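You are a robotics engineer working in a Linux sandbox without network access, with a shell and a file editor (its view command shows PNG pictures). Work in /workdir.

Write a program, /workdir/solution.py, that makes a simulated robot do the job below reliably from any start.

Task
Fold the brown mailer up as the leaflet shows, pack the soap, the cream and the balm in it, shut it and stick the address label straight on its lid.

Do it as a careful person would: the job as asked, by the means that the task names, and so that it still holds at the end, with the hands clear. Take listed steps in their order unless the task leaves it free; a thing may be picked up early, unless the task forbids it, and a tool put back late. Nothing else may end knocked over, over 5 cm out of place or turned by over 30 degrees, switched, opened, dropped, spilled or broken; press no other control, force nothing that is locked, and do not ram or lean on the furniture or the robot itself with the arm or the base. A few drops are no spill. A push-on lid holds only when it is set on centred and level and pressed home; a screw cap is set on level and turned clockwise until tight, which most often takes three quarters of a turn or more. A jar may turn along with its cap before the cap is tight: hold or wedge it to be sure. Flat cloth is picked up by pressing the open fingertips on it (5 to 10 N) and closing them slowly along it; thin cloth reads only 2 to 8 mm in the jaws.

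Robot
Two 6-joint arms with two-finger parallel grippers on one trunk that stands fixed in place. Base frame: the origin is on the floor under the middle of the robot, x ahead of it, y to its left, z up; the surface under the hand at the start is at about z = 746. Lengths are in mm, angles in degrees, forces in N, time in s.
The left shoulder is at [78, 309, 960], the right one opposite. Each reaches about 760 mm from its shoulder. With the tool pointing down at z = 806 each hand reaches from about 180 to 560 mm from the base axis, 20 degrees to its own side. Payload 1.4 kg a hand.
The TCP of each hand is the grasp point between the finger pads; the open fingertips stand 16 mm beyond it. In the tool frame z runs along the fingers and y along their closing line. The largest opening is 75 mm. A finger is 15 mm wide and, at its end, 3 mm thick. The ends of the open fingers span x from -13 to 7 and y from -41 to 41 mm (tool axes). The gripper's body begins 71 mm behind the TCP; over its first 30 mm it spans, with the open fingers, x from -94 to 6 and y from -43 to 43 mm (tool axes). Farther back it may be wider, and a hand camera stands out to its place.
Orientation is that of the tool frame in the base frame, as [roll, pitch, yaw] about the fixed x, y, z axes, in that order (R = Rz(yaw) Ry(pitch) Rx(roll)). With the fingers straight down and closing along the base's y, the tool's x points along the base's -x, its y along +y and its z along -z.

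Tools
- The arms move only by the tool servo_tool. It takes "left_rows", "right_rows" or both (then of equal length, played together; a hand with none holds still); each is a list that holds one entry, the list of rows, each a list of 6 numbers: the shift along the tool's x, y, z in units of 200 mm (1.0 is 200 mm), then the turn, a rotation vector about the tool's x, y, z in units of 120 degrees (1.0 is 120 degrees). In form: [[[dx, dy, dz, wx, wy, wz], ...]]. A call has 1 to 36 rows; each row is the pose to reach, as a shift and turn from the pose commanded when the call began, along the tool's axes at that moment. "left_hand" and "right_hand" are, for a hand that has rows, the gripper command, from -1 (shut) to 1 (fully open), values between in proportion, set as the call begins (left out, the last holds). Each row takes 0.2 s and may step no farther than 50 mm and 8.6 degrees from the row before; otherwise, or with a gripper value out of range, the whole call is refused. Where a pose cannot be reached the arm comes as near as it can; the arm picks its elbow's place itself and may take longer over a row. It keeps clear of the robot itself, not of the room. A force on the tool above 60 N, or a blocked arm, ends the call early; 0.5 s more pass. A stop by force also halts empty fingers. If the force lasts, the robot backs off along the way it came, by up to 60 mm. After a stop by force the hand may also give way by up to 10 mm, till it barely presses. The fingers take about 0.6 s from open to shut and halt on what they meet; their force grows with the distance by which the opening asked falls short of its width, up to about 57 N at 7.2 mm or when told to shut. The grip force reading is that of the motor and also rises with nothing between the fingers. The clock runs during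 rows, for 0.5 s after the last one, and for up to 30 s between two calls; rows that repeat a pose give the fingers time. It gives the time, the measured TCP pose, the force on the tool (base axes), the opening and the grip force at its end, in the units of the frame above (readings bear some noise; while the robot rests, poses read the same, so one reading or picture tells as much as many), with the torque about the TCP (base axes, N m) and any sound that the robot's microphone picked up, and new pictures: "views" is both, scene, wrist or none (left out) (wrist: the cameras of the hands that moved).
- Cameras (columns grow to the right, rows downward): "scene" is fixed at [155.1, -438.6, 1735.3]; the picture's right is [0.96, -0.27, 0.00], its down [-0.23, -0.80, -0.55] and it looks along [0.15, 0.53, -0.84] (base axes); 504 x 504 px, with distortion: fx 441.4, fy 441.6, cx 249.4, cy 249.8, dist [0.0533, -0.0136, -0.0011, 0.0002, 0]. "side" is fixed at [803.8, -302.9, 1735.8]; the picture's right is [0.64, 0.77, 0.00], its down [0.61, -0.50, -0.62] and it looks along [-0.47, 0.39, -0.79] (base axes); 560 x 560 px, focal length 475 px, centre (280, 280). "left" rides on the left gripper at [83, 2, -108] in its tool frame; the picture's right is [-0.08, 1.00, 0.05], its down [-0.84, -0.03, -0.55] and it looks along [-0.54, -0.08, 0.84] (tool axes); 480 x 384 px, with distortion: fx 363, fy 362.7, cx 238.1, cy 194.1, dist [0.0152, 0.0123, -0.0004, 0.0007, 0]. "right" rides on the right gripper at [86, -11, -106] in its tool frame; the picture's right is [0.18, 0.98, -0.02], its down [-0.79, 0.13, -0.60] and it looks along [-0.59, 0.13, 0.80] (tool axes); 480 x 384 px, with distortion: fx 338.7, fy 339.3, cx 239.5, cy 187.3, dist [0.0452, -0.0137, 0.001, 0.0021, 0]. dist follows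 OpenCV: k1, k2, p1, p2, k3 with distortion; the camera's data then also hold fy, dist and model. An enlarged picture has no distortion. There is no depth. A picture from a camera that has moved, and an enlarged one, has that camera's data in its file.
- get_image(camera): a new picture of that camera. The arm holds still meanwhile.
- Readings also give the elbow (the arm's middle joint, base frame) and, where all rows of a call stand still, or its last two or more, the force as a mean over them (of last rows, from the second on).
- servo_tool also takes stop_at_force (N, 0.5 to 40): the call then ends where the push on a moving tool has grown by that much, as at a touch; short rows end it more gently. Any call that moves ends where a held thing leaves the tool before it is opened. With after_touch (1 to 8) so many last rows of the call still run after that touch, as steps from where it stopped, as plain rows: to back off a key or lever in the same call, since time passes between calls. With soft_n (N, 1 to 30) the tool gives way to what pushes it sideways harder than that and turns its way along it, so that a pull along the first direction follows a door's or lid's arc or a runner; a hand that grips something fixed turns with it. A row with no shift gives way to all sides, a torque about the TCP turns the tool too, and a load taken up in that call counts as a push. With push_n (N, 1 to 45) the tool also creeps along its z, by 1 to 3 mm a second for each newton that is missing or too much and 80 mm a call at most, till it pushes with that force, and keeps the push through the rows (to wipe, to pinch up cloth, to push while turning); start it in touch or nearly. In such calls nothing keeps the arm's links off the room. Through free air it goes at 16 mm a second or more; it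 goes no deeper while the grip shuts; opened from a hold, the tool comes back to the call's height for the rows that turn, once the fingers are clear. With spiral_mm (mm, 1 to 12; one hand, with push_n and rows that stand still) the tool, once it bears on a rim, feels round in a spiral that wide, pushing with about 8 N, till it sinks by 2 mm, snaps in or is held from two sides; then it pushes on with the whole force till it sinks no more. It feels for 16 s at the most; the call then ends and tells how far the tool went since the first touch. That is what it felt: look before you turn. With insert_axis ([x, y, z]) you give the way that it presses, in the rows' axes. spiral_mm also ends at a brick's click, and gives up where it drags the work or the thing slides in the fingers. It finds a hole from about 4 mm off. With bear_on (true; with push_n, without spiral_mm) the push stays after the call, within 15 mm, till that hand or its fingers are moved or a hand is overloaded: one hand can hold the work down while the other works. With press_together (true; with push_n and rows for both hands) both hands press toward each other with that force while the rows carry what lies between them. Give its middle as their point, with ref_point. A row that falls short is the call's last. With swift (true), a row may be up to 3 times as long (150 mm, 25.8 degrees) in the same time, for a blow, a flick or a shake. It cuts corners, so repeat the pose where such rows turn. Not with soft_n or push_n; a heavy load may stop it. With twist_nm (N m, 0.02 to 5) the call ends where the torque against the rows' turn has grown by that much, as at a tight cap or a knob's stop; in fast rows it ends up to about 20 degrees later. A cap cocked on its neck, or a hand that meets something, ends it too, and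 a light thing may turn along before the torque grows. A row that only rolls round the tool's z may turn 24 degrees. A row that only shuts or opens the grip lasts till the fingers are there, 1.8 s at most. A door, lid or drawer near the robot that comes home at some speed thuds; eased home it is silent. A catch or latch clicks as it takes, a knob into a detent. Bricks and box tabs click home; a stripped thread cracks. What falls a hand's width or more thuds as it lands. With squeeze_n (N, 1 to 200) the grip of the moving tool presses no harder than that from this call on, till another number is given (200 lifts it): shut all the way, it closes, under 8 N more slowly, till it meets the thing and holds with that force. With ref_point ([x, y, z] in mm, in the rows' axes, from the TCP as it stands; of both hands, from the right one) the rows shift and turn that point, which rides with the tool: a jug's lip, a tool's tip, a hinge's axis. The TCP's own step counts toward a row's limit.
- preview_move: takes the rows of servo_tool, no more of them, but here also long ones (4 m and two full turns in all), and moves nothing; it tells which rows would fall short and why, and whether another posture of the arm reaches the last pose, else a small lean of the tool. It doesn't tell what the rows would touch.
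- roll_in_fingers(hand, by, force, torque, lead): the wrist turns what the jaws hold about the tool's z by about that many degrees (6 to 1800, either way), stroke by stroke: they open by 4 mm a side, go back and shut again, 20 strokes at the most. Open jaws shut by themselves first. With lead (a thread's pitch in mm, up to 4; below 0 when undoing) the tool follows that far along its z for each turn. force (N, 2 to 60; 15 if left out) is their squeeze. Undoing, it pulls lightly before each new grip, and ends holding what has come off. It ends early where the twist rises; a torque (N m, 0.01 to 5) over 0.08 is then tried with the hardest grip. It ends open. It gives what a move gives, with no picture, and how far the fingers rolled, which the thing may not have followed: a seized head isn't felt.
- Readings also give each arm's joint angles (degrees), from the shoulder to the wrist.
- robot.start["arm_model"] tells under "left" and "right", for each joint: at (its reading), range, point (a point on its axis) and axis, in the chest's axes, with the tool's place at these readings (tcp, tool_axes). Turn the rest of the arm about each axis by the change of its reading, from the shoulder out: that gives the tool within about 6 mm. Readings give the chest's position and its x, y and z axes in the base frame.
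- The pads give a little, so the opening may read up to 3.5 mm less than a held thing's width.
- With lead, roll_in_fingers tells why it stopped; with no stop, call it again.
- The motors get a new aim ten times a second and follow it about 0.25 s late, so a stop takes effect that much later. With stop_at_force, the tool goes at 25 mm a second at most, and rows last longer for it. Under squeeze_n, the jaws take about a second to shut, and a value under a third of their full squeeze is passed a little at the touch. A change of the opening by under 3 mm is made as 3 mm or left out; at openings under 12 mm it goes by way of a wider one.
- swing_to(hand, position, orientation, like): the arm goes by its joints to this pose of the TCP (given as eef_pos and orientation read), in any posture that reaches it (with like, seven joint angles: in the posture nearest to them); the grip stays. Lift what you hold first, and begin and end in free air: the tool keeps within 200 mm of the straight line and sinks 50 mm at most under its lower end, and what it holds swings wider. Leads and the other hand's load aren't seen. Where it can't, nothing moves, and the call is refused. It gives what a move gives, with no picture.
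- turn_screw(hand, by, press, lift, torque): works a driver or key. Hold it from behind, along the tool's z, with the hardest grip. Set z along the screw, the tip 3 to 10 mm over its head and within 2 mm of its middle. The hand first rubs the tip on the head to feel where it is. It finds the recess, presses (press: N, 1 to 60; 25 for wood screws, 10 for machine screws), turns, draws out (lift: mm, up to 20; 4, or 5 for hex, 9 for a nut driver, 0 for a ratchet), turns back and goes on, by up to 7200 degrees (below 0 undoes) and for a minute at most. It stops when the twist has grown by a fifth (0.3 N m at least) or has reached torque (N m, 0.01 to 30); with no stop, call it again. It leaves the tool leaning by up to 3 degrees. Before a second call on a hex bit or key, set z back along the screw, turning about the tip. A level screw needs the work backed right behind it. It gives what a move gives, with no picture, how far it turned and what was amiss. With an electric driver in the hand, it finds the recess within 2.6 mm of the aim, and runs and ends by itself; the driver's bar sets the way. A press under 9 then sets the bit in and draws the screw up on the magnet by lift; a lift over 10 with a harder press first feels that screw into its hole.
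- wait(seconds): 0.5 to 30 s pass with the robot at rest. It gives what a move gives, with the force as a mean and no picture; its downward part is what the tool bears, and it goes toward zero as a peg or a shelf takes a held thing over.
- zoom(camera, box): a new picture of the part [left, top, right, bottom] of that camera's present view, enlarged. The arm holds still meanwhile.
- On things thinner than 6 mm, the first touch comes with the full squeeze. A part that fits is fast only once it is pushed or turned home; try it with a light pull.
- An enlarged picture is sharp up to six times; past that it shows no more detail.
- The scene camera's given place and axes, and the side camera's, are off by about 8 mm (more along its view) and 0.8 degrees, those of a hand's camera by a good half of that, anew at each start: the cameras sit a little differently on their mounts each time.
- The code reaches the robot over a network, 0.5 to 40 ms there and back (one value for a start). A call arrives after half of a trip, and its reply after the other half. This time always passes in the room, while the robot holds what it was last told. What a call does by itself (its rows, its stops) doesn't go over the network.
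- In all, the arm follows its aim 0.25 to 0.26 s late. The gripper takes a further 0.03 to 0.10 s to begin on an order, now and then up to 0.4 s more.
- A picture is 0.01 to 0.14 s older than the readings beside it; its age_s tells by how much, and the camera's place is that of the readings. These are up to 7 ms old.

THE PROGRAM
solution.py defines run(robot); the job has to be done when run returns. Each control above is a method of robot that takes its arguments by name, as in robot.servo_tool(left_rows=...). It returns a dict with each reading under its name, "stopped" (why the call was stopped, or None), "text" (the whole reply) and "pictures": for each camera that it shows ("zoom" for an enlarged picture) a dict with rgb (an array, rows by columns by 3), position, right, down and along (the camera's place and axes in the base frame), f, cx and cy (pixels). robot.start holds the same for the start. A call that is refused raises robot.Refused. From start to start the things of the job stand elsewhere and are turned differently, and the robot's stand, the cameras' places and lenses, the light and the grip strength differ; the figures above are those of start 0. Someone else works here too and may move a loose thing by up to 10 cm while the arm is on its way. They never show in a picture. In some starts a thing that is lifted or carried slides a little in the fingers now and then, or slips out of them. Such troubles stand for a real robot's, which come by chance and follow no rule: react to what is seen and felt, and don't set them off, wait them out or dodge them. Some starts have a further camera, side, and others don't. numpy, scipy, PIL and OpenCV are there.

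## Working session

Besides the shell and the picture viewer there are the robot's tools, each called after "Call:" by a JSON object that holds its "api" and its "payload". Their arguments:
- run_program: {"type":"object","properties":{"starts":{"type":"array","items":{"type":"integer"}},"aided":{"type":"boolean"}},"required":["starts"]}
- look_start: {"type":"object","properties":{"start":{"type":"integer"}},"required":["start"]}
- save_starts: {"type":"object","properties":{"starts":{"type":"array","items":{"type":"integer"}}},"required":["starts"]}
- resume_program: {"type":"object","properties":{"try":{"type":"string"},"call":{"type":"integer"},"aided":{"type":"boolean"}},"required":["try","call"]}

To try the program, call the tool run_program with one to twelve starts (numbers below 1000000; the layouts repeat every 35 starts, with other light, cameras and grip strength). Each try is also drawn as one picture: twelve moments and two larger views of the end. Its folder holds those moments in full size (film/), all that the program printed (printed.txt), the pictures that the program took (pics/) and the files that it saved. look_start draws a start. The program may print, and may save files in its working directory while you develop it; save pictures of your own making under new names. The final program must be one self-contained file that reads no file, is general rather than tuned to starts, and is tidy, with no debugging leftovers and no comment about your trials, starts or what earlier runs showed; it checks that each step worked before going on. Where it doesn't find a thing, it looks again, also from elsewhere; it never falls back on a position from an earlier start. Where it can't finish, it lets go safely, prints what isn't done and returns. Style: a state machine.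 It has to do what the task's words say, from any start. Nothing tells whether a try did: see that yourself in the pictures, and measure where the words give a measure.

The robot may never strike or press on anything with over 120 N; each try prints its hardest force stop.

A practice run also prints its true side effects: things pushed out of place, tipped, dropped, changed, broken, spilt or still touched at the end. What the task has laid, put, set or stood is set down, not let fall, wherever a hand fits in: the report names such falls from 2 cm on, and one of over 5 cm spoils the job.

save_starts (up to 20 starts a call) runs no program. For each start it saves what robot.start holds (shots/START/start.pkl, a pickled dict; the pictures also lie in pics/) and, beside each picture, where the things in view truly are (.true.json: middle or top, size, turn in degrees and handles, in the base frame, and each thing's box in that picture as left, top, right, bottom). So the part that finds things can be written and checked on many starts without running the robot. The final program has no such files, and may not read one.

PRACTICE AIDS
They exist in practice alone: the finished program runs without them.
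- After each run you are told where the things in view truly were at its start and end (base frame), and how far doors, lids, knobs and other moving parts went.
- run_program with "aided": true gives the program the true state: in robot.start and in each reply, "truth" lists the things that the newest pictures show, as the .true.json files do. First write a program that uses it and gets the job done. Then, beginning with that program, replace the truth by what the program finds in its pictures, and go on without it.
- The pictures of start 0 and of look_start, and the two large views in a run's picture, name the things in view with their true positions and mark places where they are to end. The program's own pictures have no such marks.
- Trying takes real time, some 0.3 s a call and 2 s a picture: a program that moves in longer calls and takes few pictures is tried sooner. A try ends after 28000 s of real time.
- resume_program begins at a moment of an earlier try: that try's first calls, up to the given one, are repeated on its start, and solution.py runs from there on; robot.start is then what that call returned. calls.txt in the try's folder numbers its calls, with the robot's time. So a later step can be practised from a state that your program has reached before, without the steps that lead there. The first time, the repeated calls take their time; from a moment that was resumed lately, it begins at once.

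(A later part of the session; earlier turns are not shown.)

Call:
{"api": "run_program", "payload": {"starts": [36,48,57,67], "aided": true}}

```text
start 36: the program ran to its end; ended at 95 s after 81 calls; force stops 0; side effects: none; picture: runs/065_start36/film.png
truly, at the start (base frame, mm): brown mailer middle [385.0, 10.0, 761.0], turned -110.0 degrees; soap middle [546.0, 473.0, 775.0], turned 94.0 degrees; brown mailer inside top [389.0, 9.0, 763.0], turned -110.0 degrees; cream middle [470.0, 420.0, 776.0], turned 135.0 degrees; balm middle [429.0, 330.0, 774.0], turned -53.0 degrees; address label middle [335.0, -360.0, 835.0], turned -123.0 degrees; brown mailer right front ear middle [263.0, -73.0, 761.0], turned to -0.0 degrees (shut 90.0, open 0.0); brown mailer front wall middle [303.0, 40.0, 761.0], turned to 0.0 degrees (shut 90.0, open 0.0); brown mailer right outer wall middle [342.0, -112.0, 761.0], turned to -0.0 degrees (shut 90.0, open 0.0); brown mailer right wall top middle [330.0, -145.0, 761.0], turned to 0.0 degrees (shut 90.0, open 0.0); brown mailer right inner wall middle [318.0, -177.0, 761.0], turned to 0.0 degrees (shut 90.0, open 0.0); brown mailer right back ear middle [427.0, -132.0, 761.0], turned to 0.0 degrees (shut 90.0, open 0.0); brown mailer left front ear middle [344.0, 152.0, 761.0], turned to -0.0 degrees (shut 90.0, open 0.0); brown mailer back wall middle [468.0, -19.0, 761.0], turned to -0.0 degrees (shut 90.0, open 0.0); brown mailer left outer wall middle [429.0, 133.0, 761.0], turned to -0.0 degrees (shut 90.0, open 0.0); brown mailer left wall top middle [441.0, 166.0, 761.0], turned to 0.0 degrees (shut 90.0, open 0.0)
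truly, at the end (base frame, mm): brown mailer middle [385.0, 10.0, 761.0], turned -110.0 degrees; soap middle [546.0, 473.0, 775.0], turned 94.0 degrees; brown mailer inside top [389.0, 9.0, 763.0], turned -110.0 degrees; cream middle [470.0, 420.0, 776.0], turned 135.0 degrees; balm middle [429.0, 330.0, 774.0], turned -53.0 degrees; address label middle [335.0, -360.0, 835.0], turned -123.0 degrees; teal t-shirt middle [269.0, -564.0, 797.0], its own corners (two of the hem, then the upper outer ends) [[259.0, -642.0, 761.0], [257.0, -568.0, 761.0], [368.0, -526.0, 761.0], [181.0, -607.0, 761.0]], the middle of its top edge [292.0, -482.0, 765.0], 19% lying open; label feeder middle [356.0, -374.0, 797.0], turned -123.0 degrees; order board middle [483.0, 401.0, 763.0], turned -32.0 degrees; washcloth middle [481.0, -550.0, 781.0], its own corners [[465.0, -596.0, 763.0], [546.0, -518.0, 763.0], [449.0, -526.0, 799.0], [380.0, -608.0, 763.0]], 28% lying open; brown mailer right inner wall middle [318.0, -177.0, 761.0], turned to 0.0 degrees (shut 90.0, open 0.0); brown mailer left front ear middle [344.0, 152.0, 761.0], turned to -0.0 degrees (shut 90.0, open 0.0); left drawer of the table middle [408.0, 322.0, 665.0], slid to 42.9 (shut 0.0, open 310.0); brown mailer left inner wall middle [452.0, 198.0, 761.0], turned to 0.0 degrees (shut 90.0, open 0.0); brown mailer right wall top middle [330.0, -145.0, 761.0], turned to 0.0 degrees (shut 90.0, open 0.0); brown mailer left wall top middle [441.0, 166.0, 761.0], turned to 0.0 degrees (shut 90.0, open 0.0)
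truly, parts that move: brown mailer right front ear turns from 90 (shut) to 0 (open) degrees: -0 at the start, -0 to -0 on the way, -0 at the end; brown mailer front wall turns from 90 (shut) to 0 (open) degrees: 0 at the start, 0 to 0 on the way, 0 at the end; brown mailer right outer wall turns from 90 (shut) to 0 (open) degrees: -0 at the start, -0 to -0 on the way, -0 at the end; brown mailer right wall top turns from 90 (shut) to 0 (open) degrees: 0 at the start, 0 to 0 on the way, 0 at the end; brown mailer right inner wall turns from 90 (shut) to 0 (open) degrees: 0 at the start, 0 to 0 on the way, 0 at the end; brown mailer right back ear turns from 90 (shut) to 0 (open) degrees: 0 at the start, 0 to 0 on the way, 0 at the end; brown mailer left front ear turns from 90 (shut) to 0 (open) degrees: -0 at the start, -0 to -0 on the way, -0 at the end; brown mailer back wall turns from 90 (shut) to 0 (open) degrees: -0 at the start, -0 to -0 on the way, -0 at the end

start 48: the program ran to its end; ended at 91 s after 77 calls; force stops 0; side effects: none; picture: runs/065_start48/film.png
truly, at the start (base frame, mm): brown mailer middle [460.0, -99.0, 757.0], turned -151.0 degrees; soap middle [493.0, 472.0, 770.0], turned -82.0 degrees; brown mailer inside top [462.0, -103.0, 758.0], turned -151.0 degrees; cream middle [464.0, 401.0, 770.0], turned 163.0 degrees; balm middle [429.0, 334.0, 770.0], turned 60.0 degrees; address label middle [416.0, -419.0, 831.0], turned -75.0 degrees; label feeder middle [441.0, -412.0, 793.0], turned -75.0 degrees; teal t-shirt middle [383.0, -616.0, 792.0], its own corners (two of the hem, then the upper outer ends) [[378.0, -695.0, 757.0], [371.0, -622.0, 757.0], [479.0, -572.0, 756.0], [298.0, -665.0, 756.0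]], the middle of its top edge [400.0, -533.0, 760.0], 19% lying open; brown mailer right lid wing middle [447.0, -306.0, 757.0], turned to 0.0 degrees (shut 90.0, open 0.0); brown mailer right back ear middle [396.0, -233.0, 757.0], turned to 0.0 degrees (shut 90.0, open 0.0); order board middle [463.0, 399.0, 758.0], turned -7.0 degrees; brown mailer right inner wall middle [285.0, -196.0, 757.0], turned to 0.0 degrees (shut 90.0, open 0.0); brown mailer right wall top middle [315.0, -179.0, 757.0], turned to -0.0 degrees (shut 90.0, open 0.0); brown mailer right outer wall middle [346.0, -162.0, 757.0], turned to -0.0 degrees (shut 90.0, open 0.0); left drawer of the table middle [445.0, 278.0, 660.0], slid to 60.5 (shut 0.0, open 310.0); brown mailer left front ear middle [523.0, 34.0, 757.0], turned to -0.0 degrees (shut 90.0, open 0.0)
truly, at the end (base frame, mm): brown mailer middle [460.0, -99.0, 757.0], turned -151.0 degrees; soap middle [493.0, 472.0, 770.0], turned -82.0 degrees; brown mailer inside top [462.0, -103.0, 758.0], turned -151.0 degrees; cream middle [464.0, 401.0, 770.0], turned 163.0 degrees; balm middle [429.0, 334.0, 770.0], turned 60.0 degrees; address label middle [416.0, -419.0, 831.0], turned -75.0 degrees; label feeder middle [441.0, -412.0, 793.0], turned -75.0 degrees; teal t-shirt middle [383.0, -616.0, 792.0], its own corners (two of the hem, then the upper outer ends) [[378.0, -695.0, 757.0], [371.0, -622.0, 757.0], [479.0, -572.0, 756.0], [298.0, -665.0, 756.0]], the middle of its top edge [400.0, -533.0, 760.0], 19% lying open; order board middle [463.0, 399.0, 758.0], turned -7.0 degrees; brown mailer right inner wall middle [285.0, -196.0, 757.0], turned to 0.0 degrees (shut 90.0, open 0.0); brown mailer right lid wing middle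 [447.0, -306.0, 757.0], turned to 0.0 degrees (shut 90.0, open 0.0); brown mailer right back ear middle [396.0, -233.0, 757.0], turned to 0.0 degrees (shut 90.0, open 0.0); brown mailer right wall top middle [315.0, -179.0, 757.0], turned to -0.0 degrees (shut 90.0, open 0.0); brown mailer right outer wall middle [346.0, -162.0, 757.0], turned to -0.0 degrees (shut 90.0, open 0.0); right drawer of the table middle [475.0, -324.0, 660.0], slid to 0.0 (shut 0.0, open 310.0); brown mailer lid middle [544.0, -252.0, 757.0], turned to -0.0 degrees (shut 90.0, open 0.0)
truly, parts that move: brown mailer right lid wing turns from 90 (shut) to 0 (open) degrees: 0 at the start, 0 to 0 on the way, 0 at the end; brown mailer right back ear turns from 90 (shut) to 0 (open) degrees: 0 at the start, 0 to 0 on the way, 0 at the end; brown mailer right inner wall turns from 90 (shut) to 0 (open) degrees: 0 at the start, 0 to 0 on the way, 0 at the end; brown mailer right wall top turns from 90 (shut) to 0 (open) degrees: -0 at the start, -0 to -0 on the way, -0 at the end; brown mailer right outer wall turns from 90 (shut) to 0 (open) degrees: -0 at the start, -0 to -0 on the way, -0 at the end; left drawer of the table slides from 0 (shut) to 310 (open) mm: 60.5 at the start, 60.5 to 60.5 on the way, 60.5 at the end; brown mailer left front ear turns from 90 (shut) to 0 (open) degrees: -0 at the start, -0 to -0 on the way, -0 at the end; right drawer of the table slides from 0 (shut) to 310 (open) mm: 0 at the start, 0 to 0 on the way, 0 at the end

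start 57: the program ran to its end; ended at 91 s after 81 calls; force stops 0; side effects: none; picture: runs/065_start57/film.png
truly, at the start (base frame, mm): brown mailer middle [307.0, 145.0, 753.0], turned -85.0 degrees; soap middle [463.0, 547.0, 767.0], turned -66.0 degrees; brown mailer inside top [311.0, 145.0, 755.0], turned -85.0 degrees; cream middle [391.0, 556.0, 766.0], turned -60.0 degrees; balm middle [290.0, 540.0, 766.0], turned 140.0 degrees; address label middle [404.0, -263.0, 827.0], turned -83.0 degrees; brown mailer right front ear middle [230.0, 18.0, 753.0], turned to -0.0 degrees (shut 90.0, open 0.0); brown mailer right outer wall middle [317.0, 15.0, 753.0], turned to -0.0 degrees (shut 90.0, open 0.0); brown mailer right wall top middle [320.0, -19.0, 753.0], turned to 0.0 degrees (shut 90.0, open 0.0); brown mailer right inner wall middle [323.0, -54.0, 753.0], turned to 0.0 degrees (shut 90.0, open 0.0); brown mailer front wall middle [219.0, 138.0, 753.0], turned to -0.0 degrees (shut 90.0, open 0.0); brown mailer right back ear middle [403.0, 32.0, 753.0], turned to 0.0 degrees (shut 90.0, open 0.0); brown mailer back wall middle [395.0, 152.0, 753.0], turned to -0.0 degrees (shut 90.0, open 0.0); order board middle [376.0, 549.0, 755.0], turned -98.0 degrees; brown mailer right lid wing middle [490.0, 49.0, 753.0], turned to 0.0 degrees (shut 90.0, open 0.0); brown mailer left inner wall middle [291.0, 343.0, 753.0], turned to 0.0 degrees (shut 90.0, open 0.0)
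truly, at the end (base frame, mm): brown mailer middle [307.0, 145.0, 753.0], turned -85.0 degrees; soap middle [463.0, 547.0, 767.0], turned -66.0 degrees; brown mailer inside top [311.0, 145.0, 755.0], turned -85.0 degrees; cream middle [391.0, 556.0, 766.0], turned -60.0 degrees; balm middle [290.0, 540.0, 766.0], turned 140.0 degrees; address label middle [404.0, -263.0, 827.0], turned -83.0 degrees; brown mailer left inner wall middle [291.0, 343.0, 753.0], turned to 0.0 degrees (shut 90.0, open 0.0); teal t-shirt middle [400.0, -482.0, 789.0], its own corners (two of the hem, then the upper outer ends) [[406.0, -561.0, 753.0], [389.0, -489.0, 753.0], [488.0, -424.0, 753.0], [322.0, -542.0, 753.0]], the middle of its top edge [405.0, -397.0, 757.0], 19% lying open; brown mailer left wall top middle [294.0, 309.0, 753.0], turned to 0.0 degrees (shut 90.0, open 0.0); brown mailer left outer wall middle [296.0, 275.0, 753.0], turned to -0.0 degrees (shut 90.0, open 0.0); brown mailer left front ear middle [211.0, 258.0, 753.0], turned to -0.0 degrees (shut 90.0, open 0.0); order board middle [376.0, 549.0, 755.0], turned -98.0 degrees; brown mailer left back ear middle [384.0, 271.0, 753.0], turned to 0.0 degrees (shut 90.0, open 0.0); label feeder middle [430.0, -259.0, 789.0], turned -83.0 degrees; left drawer of the table middle [349.0, 414.0, 657.0], slid to 45.2 (shut 0.0, open 310.0); brown mailer left lid wing middle [472.0, 269.0, 753.0], turned to 0.0 degrees (shut 90.0, open 0.0)
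truly, parts that move: brown mailer right front ear turns from 90 (shut) to 0 (open) degrees: -0 at the start, -0 to -0 on the way, -0 at the end; brown mailer right outer wall turns from 90 (shut) to 0 (open) degrees: -0 at the start, -0 to -0 on the way, -0 at the end; brown mailer right wall top turns from 90 (shut) to 0 (open) degrees: 0 at the start, 0 to 0 on the way, 0 at the end; brown mailer right inner wall turns from 90 (shut) to 0 (open) degrees: 0 at the start, 0 to 0 on the way, 0 at the end; brown mailer front wall turns from 90 (shut) to 0 (open) degrees: -0 at the start, -0 to -0 on the way, -0 at the end; brown mailer right back ear turns from 90 (shut) to 0 (open) degrees: 0 at the start, 0 to 0 on the way, 0 at the end; brown mailer back wall turns from 90 (shut) to 0 (open) degrees: -0 at the start, -0 to -0 on the way, -0 at the end; brown mailer right lid wing turns from 90 (shut) to 0 (open) degrees: 0 at the start, 0 to 0 on the way, 0 at the end

start 67: the program ran to its end; ended at 95 s after 77 calls; force stops 0; side effects: none; picture: runs/065_start67/film.png
truly, at the start (base frame, mm): brown mailer middle [474.0, 44.0, 752.0], turned -143.0 degrees; soap middle [432.0, 425.0, 766.0], turned -143.0 degrees; brown mailer inside top [477.0, 40.0, 754.0], turned -143.0 degrees; cream middle [512.0, 415.0, 765.0], turned -110.0 degrees; balm middle [580.0, 455.0, 766.0], turned -83.0 degrees; address label middle [479.0, -431.0, 826.0], turned -126.0 degrees; label feeder middle [500.0, -446.0, 788.0], turned -126.0 degrees; teal t-shirt middle [441.0, -627.0, 788.0], its own corners (two of the hem, then the upper outer ends) [[439.0, -707.0, 752.0], [430.0, -633.0, 752.0], [536.0, -581.0, 752.0], [357.0, -679.0, 752.0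]], the middle of its top edge [457.0, -544.0, 756.0], 19% lying open; brown mailer right lid wing middle [492.0, -162.0, 752.0], turned to 0.0 degrees (shut 90.0, open 0.0); order board middle [522.0, 429.0, 754.0], turned 103.0 degrees; right drawer of the table middle [525.0, -333.0, 656.0], slid to 0.0 (shut 0.0, open 310.0); brown mailer right inner wall middle [316.0, -77.0, 752.0], turned to -0.0 degrees (shut 90.0, open 0.0); brown mailer right back ear middle [431.0, -98.0, 752.0], turned to 0.0 degrees (shut 90.0, open 0.0); brown mailer right wall top middle [343.0, -56.0, 752.0], turned to -0.0 degrees (shut 90.0, open 0.0); brown mailer right outer wall middle [371.0, -35.0, 752.0], turned to -0.0 degrees (shut 90.0, open 0.0); washcloth middle [651.0, -595.0, 772.0], its own corners [[639.0, -642.0, 754.0], [713.0, -556.0, 754.0], [617.0, -573.0, 790.0], [556.0, -662.0, 753.0]], 28% lying open
truly, at the end (base frame, mm): brown mailer middle [474.0, 44.0, 752.0], turned -143.0 degrees; soap middle [432.0, 425.0, 766.0], turned -143.0 degrees; brown mailer inside top [477.0, 40.0, 754.0], turned -143.0 degrees; cream middle [512.0, 415.0, 765.0], turned -110.0 degrees; balm middle [580.0, 455.0, 766.0], turned -83.0 degrees; address label middle [479.0, -431.0, 826.0], turned -126.0 degrees; label feeder middle [500.0, -446.0, 788.0], turned -126.0 degrees; teal t-shirt middle [441.0, -627.0, 788.0], its own corners (two of the hem, then the upper outer ends) [[439.0, -707.0, 752.0], [430.0, -633.0, 752.0], [536.0, -581.0, 752.0], [357.0, -679.0, 752.0]], the middle of its top edge [457.0, -544.0, 756.0], 19% lying open; order board middle [522.0, 429.0, 754.0], turned 103.0 degrees; brown mailer front wall middle [421.0, 113.0, 752.0], turned to 0.0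 degrees (shut 90.0, open 0.0); brown mailer right inner wall middle [316.0, -77.0, 752.0], turned to -0.0 degrees (shut 90.0, open 0.0); brown mailer left front ear middle [517.0, 185.0, 752.0], turned to -0.0 degrees (shut 90.0, open 0.0); brown mailer right lid wing middle [492.0, -162.0, 752.0], turned to 0.0 degrees (shut 90.0, open 0.0); left drawer of the table middle [491.0, 268.0, 656.0], slid to 49.7 (shut 0.0, open 310.0); right drawer of the table middle [525.0, -333.0, 656.0], slid to 0.0 (shut 0.0, open 310.0); brown mailer right back ear middle [431.0, -98.0, 752.0], turned to 0.0 degrees (shut 90.0, open 0.0)
truly, parts that move: brown mailer right lid wing turns from 90 (shut) to 0 (open) degrees: 0 at the start, 0 to 0 on the way, 0 at the end; right drawer of the table slides from 0 (shut) to 310 (open) mm: 0 at the start, 0 to 0 on the way, 0 at the end; brown mailer right inner wall turns from 90 (shut) to 0 (open) degrees: -0 at the start, -0 to -0 on the way, -0 at the end; brown mailer right back ear turns from 90 (shut) to 0 (open) degrees: 0 at the start, 0 to 0 on the way, 0 at the end; brown mailer right wall top turns from 90 (shut) to 0 (open) degrees: -0 at the start, -0 to -0 on the way, -0 at the end; brown mailer right outer wall turns from 90 (shut) to 0 (open) degrees: -0 at the start, -0 to -0 on the way, -0 at the end; brown mailer front wall turns from 90 (shut) to 0 (open) degrees: 0 at the start, 0 to 0 on the way, 0 at the end; brown mailer left front ear turns from 90 (shut) to 0 (open) degrees: -0 at the start, -0 to -0 on the way, -0 at the end
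```

```bash
cd /workdir; for r in runs/06[5-8]*; do echo $r; grep -v "sight" $r/notes.txt | cut -c1-150; done
```

```text
runs/065_start36
[3 3s] blank scene 365 0.92 [383.6   1.3]
[5 3s] blank side 292 0.74 [390.5   4.6]
[31 36s] calibrated left [ 3.5  1.3  3.2  0.4  0.5  0.5  0.4  4.   0.4  0.8  3.7 23.7  1. ] [ -0.1   1.9   0.5   2.6  -2.1   2.1  -0.3  -0.3  -0.3   0
[66 81s] calibrated right [0.5 0.4 1.1 1.4 0.5 0.6 0.7 0.4 0.9 1.5 2.8 0.5 5.4] [ -0.3   1.2  -0.2  -3.5  -0.6   1.7  -0.1   0.1  -0.3  -0.3  -0.7  -0
[81 95s] == CHECKPOINT surveyed TRUE box[385, 10, 761] yaw-20 tilt0
[81 95s] wall 81 cpu 8
runs/065_start48
[3 2s] blank scene 366 0.93 [464.1 -98.2]
[5 2s] blank side 215 0.54 [467.5 -96.3]
[27 32s] calibrated left [0.3 0.9 1.3 0.7 0.3 0.2 0.7 1.  1.  0.3] [ 1.   0.9 -0.3 -2.3  3.1 -6.  -0.2  0.4 -0.1 -0.1 -0.4 -0.   0.3  0.2  0.2  0.1 -0
[62 78s] calibrated right [1.3 0.4 0.6 4.7 0.7 1.4 2.  5.2 1.4 1.2 0.8 1.1 2.9] [-0.7  1.3  0.4  1.5 -0.8 -0.2 -0.1  0.5 -0.1  0.3 -0.7 -0.1  0.5  0.2
[77 91s] == CHECKPOINT surveyed TRUE box[460, -99, 757] yaw-61 tilt0
[77 91s] wall 73 cpu 7
runs/065_start57
[3 3s] blank scene 363 0.92 [307.  160.2]
[5 3s] blank side 122 0.31 [290. 130.]
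[31 36s] calibrated left [0.2 0.6 5.8 0.5 0.2 4.7 0.2 0.5 0.3 0.9 0.1 0.3 1.3] [-0.1  0.4 -0.  -0.2  0.4  3.1 -0.2  0.1 -0.2  0.1 -0.3  0.   0.4  0.2 
[66 77s] calibrated right [0.8 0.6 1.6 1.  0.2 0.6 0.5 0.7 1.1 0.4 2.1 1.  0.7] [ 0.1  0.4 -0.4 -0.7 -1.4  0.  -0.3  0.3  0.1  0.1  0.1 -0.1  0.3  0. 
[81 91s] == CHECKPOINT surveyed TRUE box[307, 145, 753] yaw5 tilt0
[81 91s] wall 77 cpu 8
runs/065_start67
[3 2s] blank scene 364 0.92 [474.6  32.2]
[5 2s] blank side 367 0.93 [487.8  44.6]
[31 36s] calibrated left [0.6 0.3 2.4 1.3 0.3 1.1 1.7 2.7 2.1 0.5 0.5 0.7 1.2] [  0.1   1.    0.1   1.4   0.1  -1.4   0.    0.   -0.1  -0.3  -0.5  -0.
[62 79s] calibrated right [1.7 0.4 2.  2.4 0.4 0.7 4.8 0.2 0.5 1.3 1.1] [-0.5  0.6  1.2 -2.5 -2.   1.7 -0.4 -0.3 -0.6 -0.3 -0.6 -0.3  0.5  0.2  0.2  0
[77 94s] == CHECKPOINT surveyed TRUE box[474, 44, 752] yaw-53 tilt0
[77 94s] wall 75 cpu 7
```

```bash
cd /workdir
python3 - <<'E'
import sys,pickle,cv2,numpy as np
sys.path.insert(0,'tools')
from sheet import sheet
ims=[]
for n in (36,48,57,67):
    L=pickle.load(open(f'runs/065_start{n}/log.pkl','rb'))
    for h,ks in (('left',(-4,-1)),('right',(-4,-2))):
        P=[e['reply']['pictures'][h]['rgb'] for e in L if h in e['reply'].get('pictures',{})]
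        ims+=[cv2.resize(P[k],None,fx=.75,fy=.75,interpolation=cv2.INTER_AREA) for k in ks]
sheet(ims,4,'view/a.png')
E
```

```text
(no output)
```

View /workdir/view/a.png

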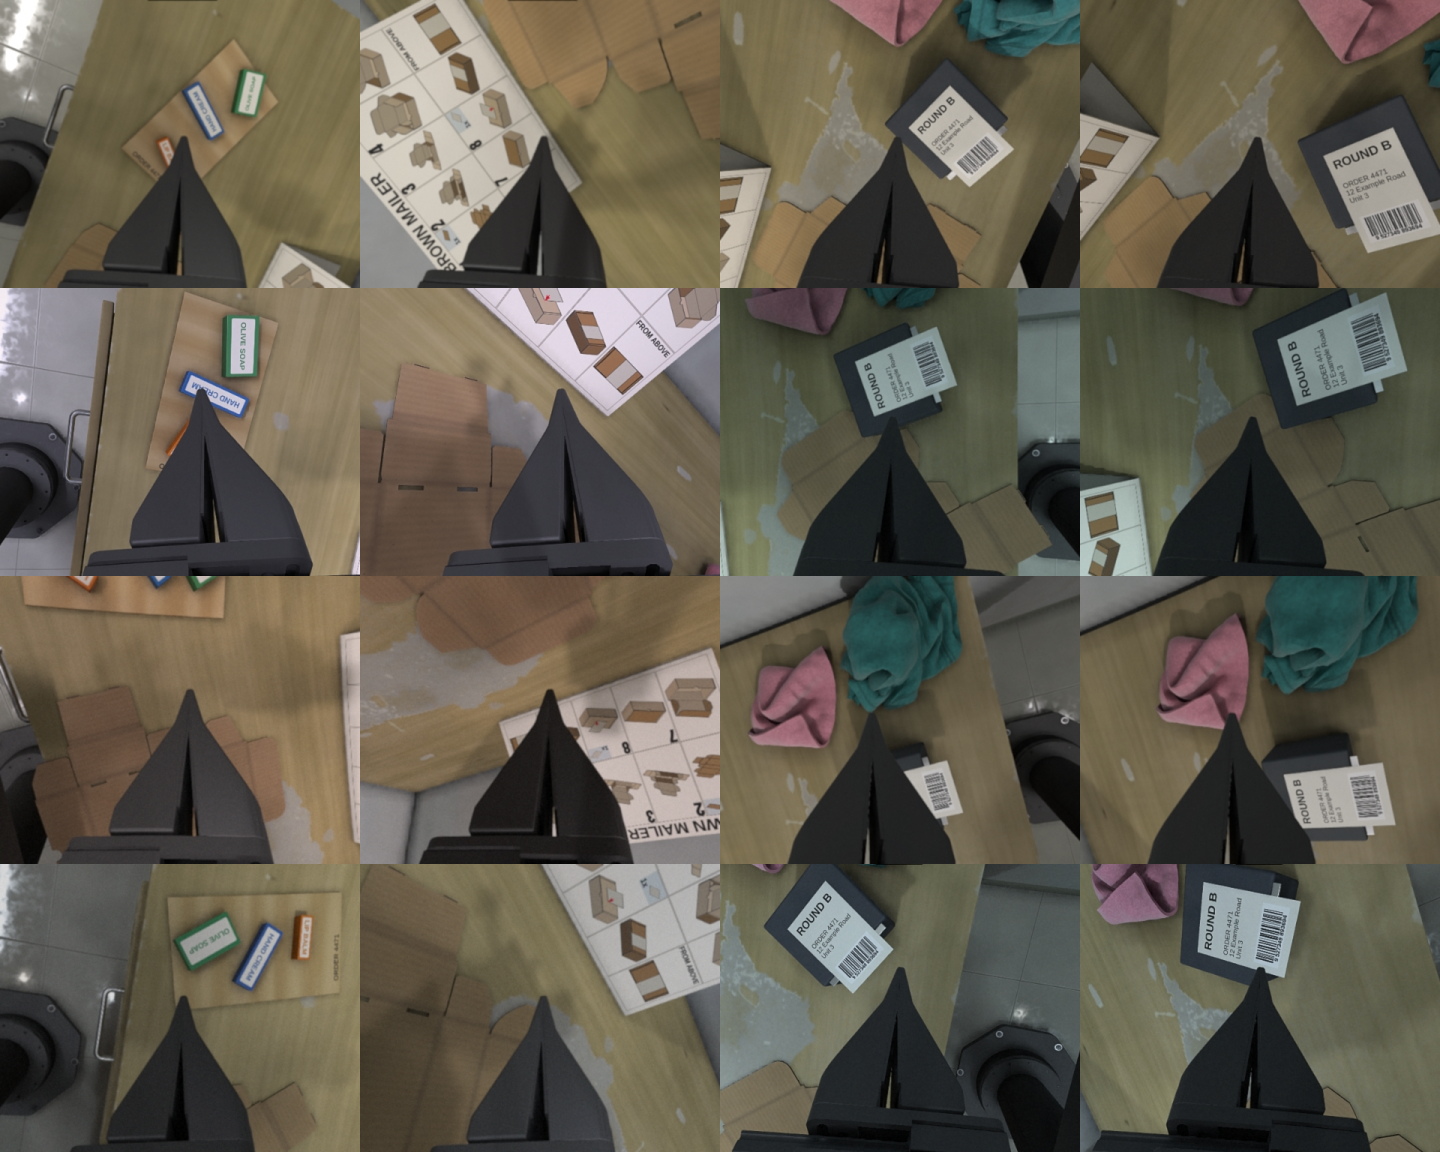

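```bash
cd /workdir && for r in 032 037 048 049; do echo == $r; grep -v "^ *[~^]*$" runs/${r}_start31/notes.txt | sed 's/TRUE //; s/  */ /g; s/ F \[[^]]*\]//; s/ at \[[^]]*\] err \[[^]]*\]//; s/^\[\([0-9]*\) [0-9]*s\]/\1/' | grep -v "plan \|search\|choose\|hold \|^ \[\| N [0-9]" | cut -c1-150 | head -$([ $r = 037 ] && echo 7 || echo 44); done; cat exp/e11.py exp/e12.py
```

```text
== 032
64 rubbed l w 50.30 box[376, -38, 746] yaw-1 tilt0 Linner=2 Ltop=2 Louter=4
67 wedged l w 50.30 box[376, -38, 746] yaw-1 tilt0 Linner=1 Ltop=1 Louter=3
68 under l w 50.30 box[376, -39, 746] yaw-1 tilt0 Linner=5 Ltop=6 Louter=10
69 gripped l w 2.00 box[377, -38, 746] yaw-1 tilt0 Linner=16 Ltop=12 Louter=10
75 swung l w 2.00 box[345, -33, 798] yaw1 tilt63 Linner=16 Ltop=11 front=63 Louter=10 Router=2 Lfront ear=-4
79 released l w 30.00 box[373, -33, 767] yaw0 tilt22 front=22 Linner=4 Router=2 Louter=2
80 == CHECKPOINT tipped box[373, -33, 767] yaw0 tilt22 front=22 Linner=4 Router=2 Louter=2
86 raised l w 0.00 box[373, -32, 746] yaw4 tilt0 Llid wing=1 lid=3 front=27 back=92 Rfront ear=1
90 let go l w 0.00 box[371, -34, 746] yaw4 tilt0 Llid wing=1 front=27 Rfront ear=1 back=46
91 look [ 0. -1. 4.] box[371, -34, 746] yaw4 tilt0 Llid wing=1 front=27 Rfront ear=1 back=46
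91 == CHECKPOINT raised box[371, -34, 746] yaw4 tilt0 Llid wing=1 front=27 Rfront ear=1 back=46
96 back l w 0.00 box[351, -36, 746] yaw8 tilt0 Llid wing=1 back=114 lid=-11 Rfront ear=1
97 back l w 0.00 box[351, -36, 746] yaw8 tilt0 Llid wing=1 back=121
98 back l w 0.00 box[351, -36, 746] yaw8 tilt0 Rfront ear=1 Llid wing=1 back=106 lid=2
99 look [-20. -2. 4.] box[351, -36, 746] yaw8 tilt0 Rfront ear=1 Llid wing=1 back=106 lid=2
99 == CHECKPOINT back box[351, -36, 746] yaw8 tilt0 Rfront ear=1 Llid wing=1 back=106 lid=2
99 Traceback (most recent call last):
 File "solution.py", line 1358, in run
 main(robot)
 File "solution.py", line 1384, in main
 job.set_front(); job.lift_off('right'); true_look(job); snap(job,230); checkpoint(job,'front')
 File "solution.py", line 1266, in set_front
 hand, [(abs(t - 32) / 40 + abs(b) / 100, (w, t, b)) for w in (1, -1) for t in (20, 26, 32) for b in (-20, 0, 20)],
 for y, z, _, _ in steps[::3] + steps[-1:]])
 raise Failure(f"the {hand} hand has no room for its move")
<run_path>.Failure: the left hand has no room for its move
99 wall 141 cpu 3
== 037
86 raised l w 0.00 box[376, -31, 746] yaw-1 tilt0 Llid wing=-6 front=27 Lback ear=1 back=98 lid=2 Louter=1
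90 let go l w 0.00 box[375, -33, 746] yaw0 tilt0 Llid wing=-5 front=27 Lback ear=1 back=51 Louter=1
91 look [4. 0. 0.] box[375, -33, 746] yaw0 tilt0 Llid wing=-5 front=27 Lback ear=1 back=51 Louter=1
91 == CHECKPOINT raised box[375, -33, 746] yaw0 tilt0 Llid wing=-5 front=27 Lback ear=1 back=51 Louter=1
95 back l w 0.00 box[374, -33, 746] yaw0 tilt0 Llid wing=-5 Lback ear=-3 Rback ear=-4 lid=8 back=138
96 back l w 0.00 box[374, -33, 746] yaw0 tilt0 Llid wing=-5 Lback ear=-6 Rback ear=-6 lid=7 back=138
97 back l w 0.00 box[374, -33, 746] yaw0 tilt0 Llid wing=-5 lid=1 back=80
== 048
92 look [-5.1 5. 1. ] Llid wing=-5 back=51 box[375, -33, 746] yaw0 tilt0 front=27
96 back l w 0.00 Lback ear=-8 Rback ear=-8 back=141 box[374, -33, 746] yaw0 tilt0 lid=6
106 back l w 0.00 Lback ear=-18 Rback ear=-18 back=89 lid=2
107 look [-1. -0. 0.] 
111 front l w 26.10 Lfront ear=-3 Rfront ear=-4 box[375, -33, 746] yaw0 tilt0 front=138
121 front l w 26.10 Lfront ear=-12 Rfront ear=-12 front=87
122 look [0. 0. 0.] 
122 == CHECKPOINT walls 
124 left back ear l w 0.00 Lback ear=163 back=75
126 left back ear l w 0.00 Lback ear=98 Linner=4
127 look [0. 0. 0.] 
129 left front ear l w 0.00 Lfront ear=164 front=82
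131 left front ear l w 0.00 Lfront ear=98
132 look [0. 0. 0.] 
136 took l w 2.30 box[374, -30, 746] yaw0 tilt0 front=90
139 look [0.2 3. 0.3] box[393, 37, 746] yaw-1 tilt0
139 == CHECKPOINT held 
141 right back ear r w 0.00 Rback ear=161
143 right back ear r w 0.00 Rback ear=96
144 look [0. 0. 0.] 
146 right front ear r w 0.00 Rfront ear=165 box[393, 38, 746] yaw-1 tilt0
148 right front ear r w 0.00 Rfront ear=98
149 look [-0. 1. 0.] 
151 lid r w 0.00 back=92
153 lid r w 0.00 back=89
154 look [-0. 1. 0.] 
154 == CHECKPOINT ears 
156 heeled l w 2.30 Louter=10 box[394, 46, 766] yaw-1 tilt11
158 under r w 49.90 Louter=2 Rinner=7 Router=14 Rtop=8 box[393, 43, 746] yaw-1 tilt0
159 flap up r w 30.00 Rinner=12 Router=90 Rtop=69
161 flap eased r w 30.00 Rinner=0 Router=36 Rtop=33
162 look [ 2. 2.9 -0.3] 
162 == CHECKPOINT flap up 
164 over r w 62.00 Rinner=18 Router=90 Rtop=98
165 pinch r w 52.30 Rinner=20
166 pinch r w 35.50 Rfront ear=95 Rinner=43
167 pinch r w 21.80 Rback ear=92 Rfront ear=93 Rinner=63
168 light r w 21.10 Rback ear=90 Rfront ear=90
168 == CHECKPOINT light 
169 press r w 21.40 
169 
170 press r w 21.80 
170 
171 press r w 22.20 
== 049
164 over r w 62.00 Lback ear=97 Lfront ear=97 Rback ear=95 Rfront ear=98 Rinner=20 Router=90 Rtop=99 back=88 box[393, 43, 746] yaw-1 tilt0 front=90
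165 pinch r w 52.30 Rinner=22
166 pinch r w 35.50 Rfront ear=95 Rinner=44
167 pinch r w 22.20 Rback ear=92 Rfront ear=93 Rinner=65 Rtop=95 box[393, 43, 746] yaw0 tilt0
168 shut r w 8.60 Rback ear=90 Rfront ear=90 Rinner=110 Rtop=70 box[394, 44, 746] yaw0 tilt0
168 
170 !! {'heard': 'click, click'}
170 press r w 9.40 Rinner=98 Rtop=82
170 click, click
171 press r w 9.40 Rinner=95 Rtop=86
171 click, click
173 open r w 23.80 
177 look [1.9 3.4 0.4] 
177 == CHECKPOINT right done 
180 heeled r w 8.60 Linner=4 box[392, -35, 766] yaw0 tilt12
182 under l w 49.50 Linner=10 Louter=13 Ltop=6 box[392, -31, 749] yaw0 tilt2
183 flap up l w 29.60 Linner=16 Ltop=69 box[392, -32, 747] yaw0 tilt1
185 flap eased l w 29.60 Linner=5 Llid wing=-5 Louter=36 Ltop=34
186 look [3.4 3.3 0.4] 
186 == CHECKPOINT flap up 
188 over l w 61.60 Linner=20 Louter=90 Ltop=98 box[392, -32, 746] yaw0 tilt0
189 pinch l w 51.90 Lback ear=95 Linner=22 box[391, -32, 746] yaw0 tilt0
190 pinch l w 35.90 Lfront ear=95 Linner=41 box[391, -33, 746] yaw0 tilt0
191 pinch l w 21.40 Lback ear=92 Lfront ear=92 Linner=62 box[391, -34, 746] yaw0 tilt0
192 shut l w 17.90 Lback ear=90 Lfront ear=89 Linner=76 Ltop=89 box[392, -34, 746] yaw-1 tilt0
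192 
194 press l w 19.10 
194 
195 press l w 21.80 
195 
197 open l w 23.80 Linner=100 Ltop=80 box[391, -34, 746] yaw0 tilt0
198 !! {'heard': 'click, click'}
207 look [-4.1 4.9 -2. ] Rinner=93 box[388, -27, 746] yaw-2 tilt0
207 == CHECKPOINT rolled 
207 wall 166 cpu 2
def main(robot):
    job=revive(WallFolder,robot); rig=job.rig; true_obstacles(job)
    job.fold_ears('left'); job.lift_off('right'); true_look(job); checkpoint(job,'left ears')
    job.hold('left',-8,10,20); job.fold_ears('right'); job.lift_off('left'); job.park('right'); job.park('left'); true_look(job); snap(job,230); checkpoint(job,'ears')
def main(robot):
    job=revive(WallFolder,robot); rig=job.rig; rng=np.random.default_rng(1); out=[]
    def probe(h,poses,kind):
        arm=job.arms[h]; back=inv(arm.aim)
        rows=[[float(v) for v in np.r_[d[:3,3]/200,logrot(d[:3,:3])/120]] for d in (back@arm.chain.links(arm.joints(p))[0] for p in poses)]
        try: r=robot.preview_move(**{h+'_rows':[rows]})
        except robot.Refused as e: r={'text':str(e)}
        out.append((kind,h,np.array(poses),r['text'],job.arms[other(h)].pose,job.arms[other(h)].opening))
    def family(h,kind,a,b,n):
        k=0
        for _ in range(1500):
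            if k>=n: break
            R=leaning(rng.uniform(0,360),rng.uniform(0,55),rng.uniform(0,360)); A,B=a(),None; B=b(A)
            poses=[tip_pose(p,R) for p in np.linspace(A,B,30)]
            m=job.arms[h].chain.margin(job.arms[h].posture(poses)[0]); room=job.room(h,poses,card=False,floor=-200)
            if m.min()<8 or room[0]<33 or room.min()>0: continue
            lead=rig.sweep(h,job.arms[h].goal,shifted(poses[0],100*EZ)); lead=[lead[int(i)] for i in np.linspace(0,len(lead)-1,5)]
            probe(h,lead+poses,kind); k+=1
    family('right','plate',lambda:vec(rng.uniform(330,430),rng.uniform(-250,50),rng.uniform(5,70)),lambda A:A-150*EX,30)
    for R in (leaning(0,0,180),leaning(70,55,190),leaning(150,25,100)):
        job.go('left',tip_pose((400,80,60),R),0)
        family('right','hand',lambda:vec(rng.uniform(330,450),rng.uniform(-200,-50),rng.uniform(5,70)),lambda A:A+150*EY,12)
    pickle.dump(out,open('probe.pkl','wb')); note(out[0][3][:900])
```

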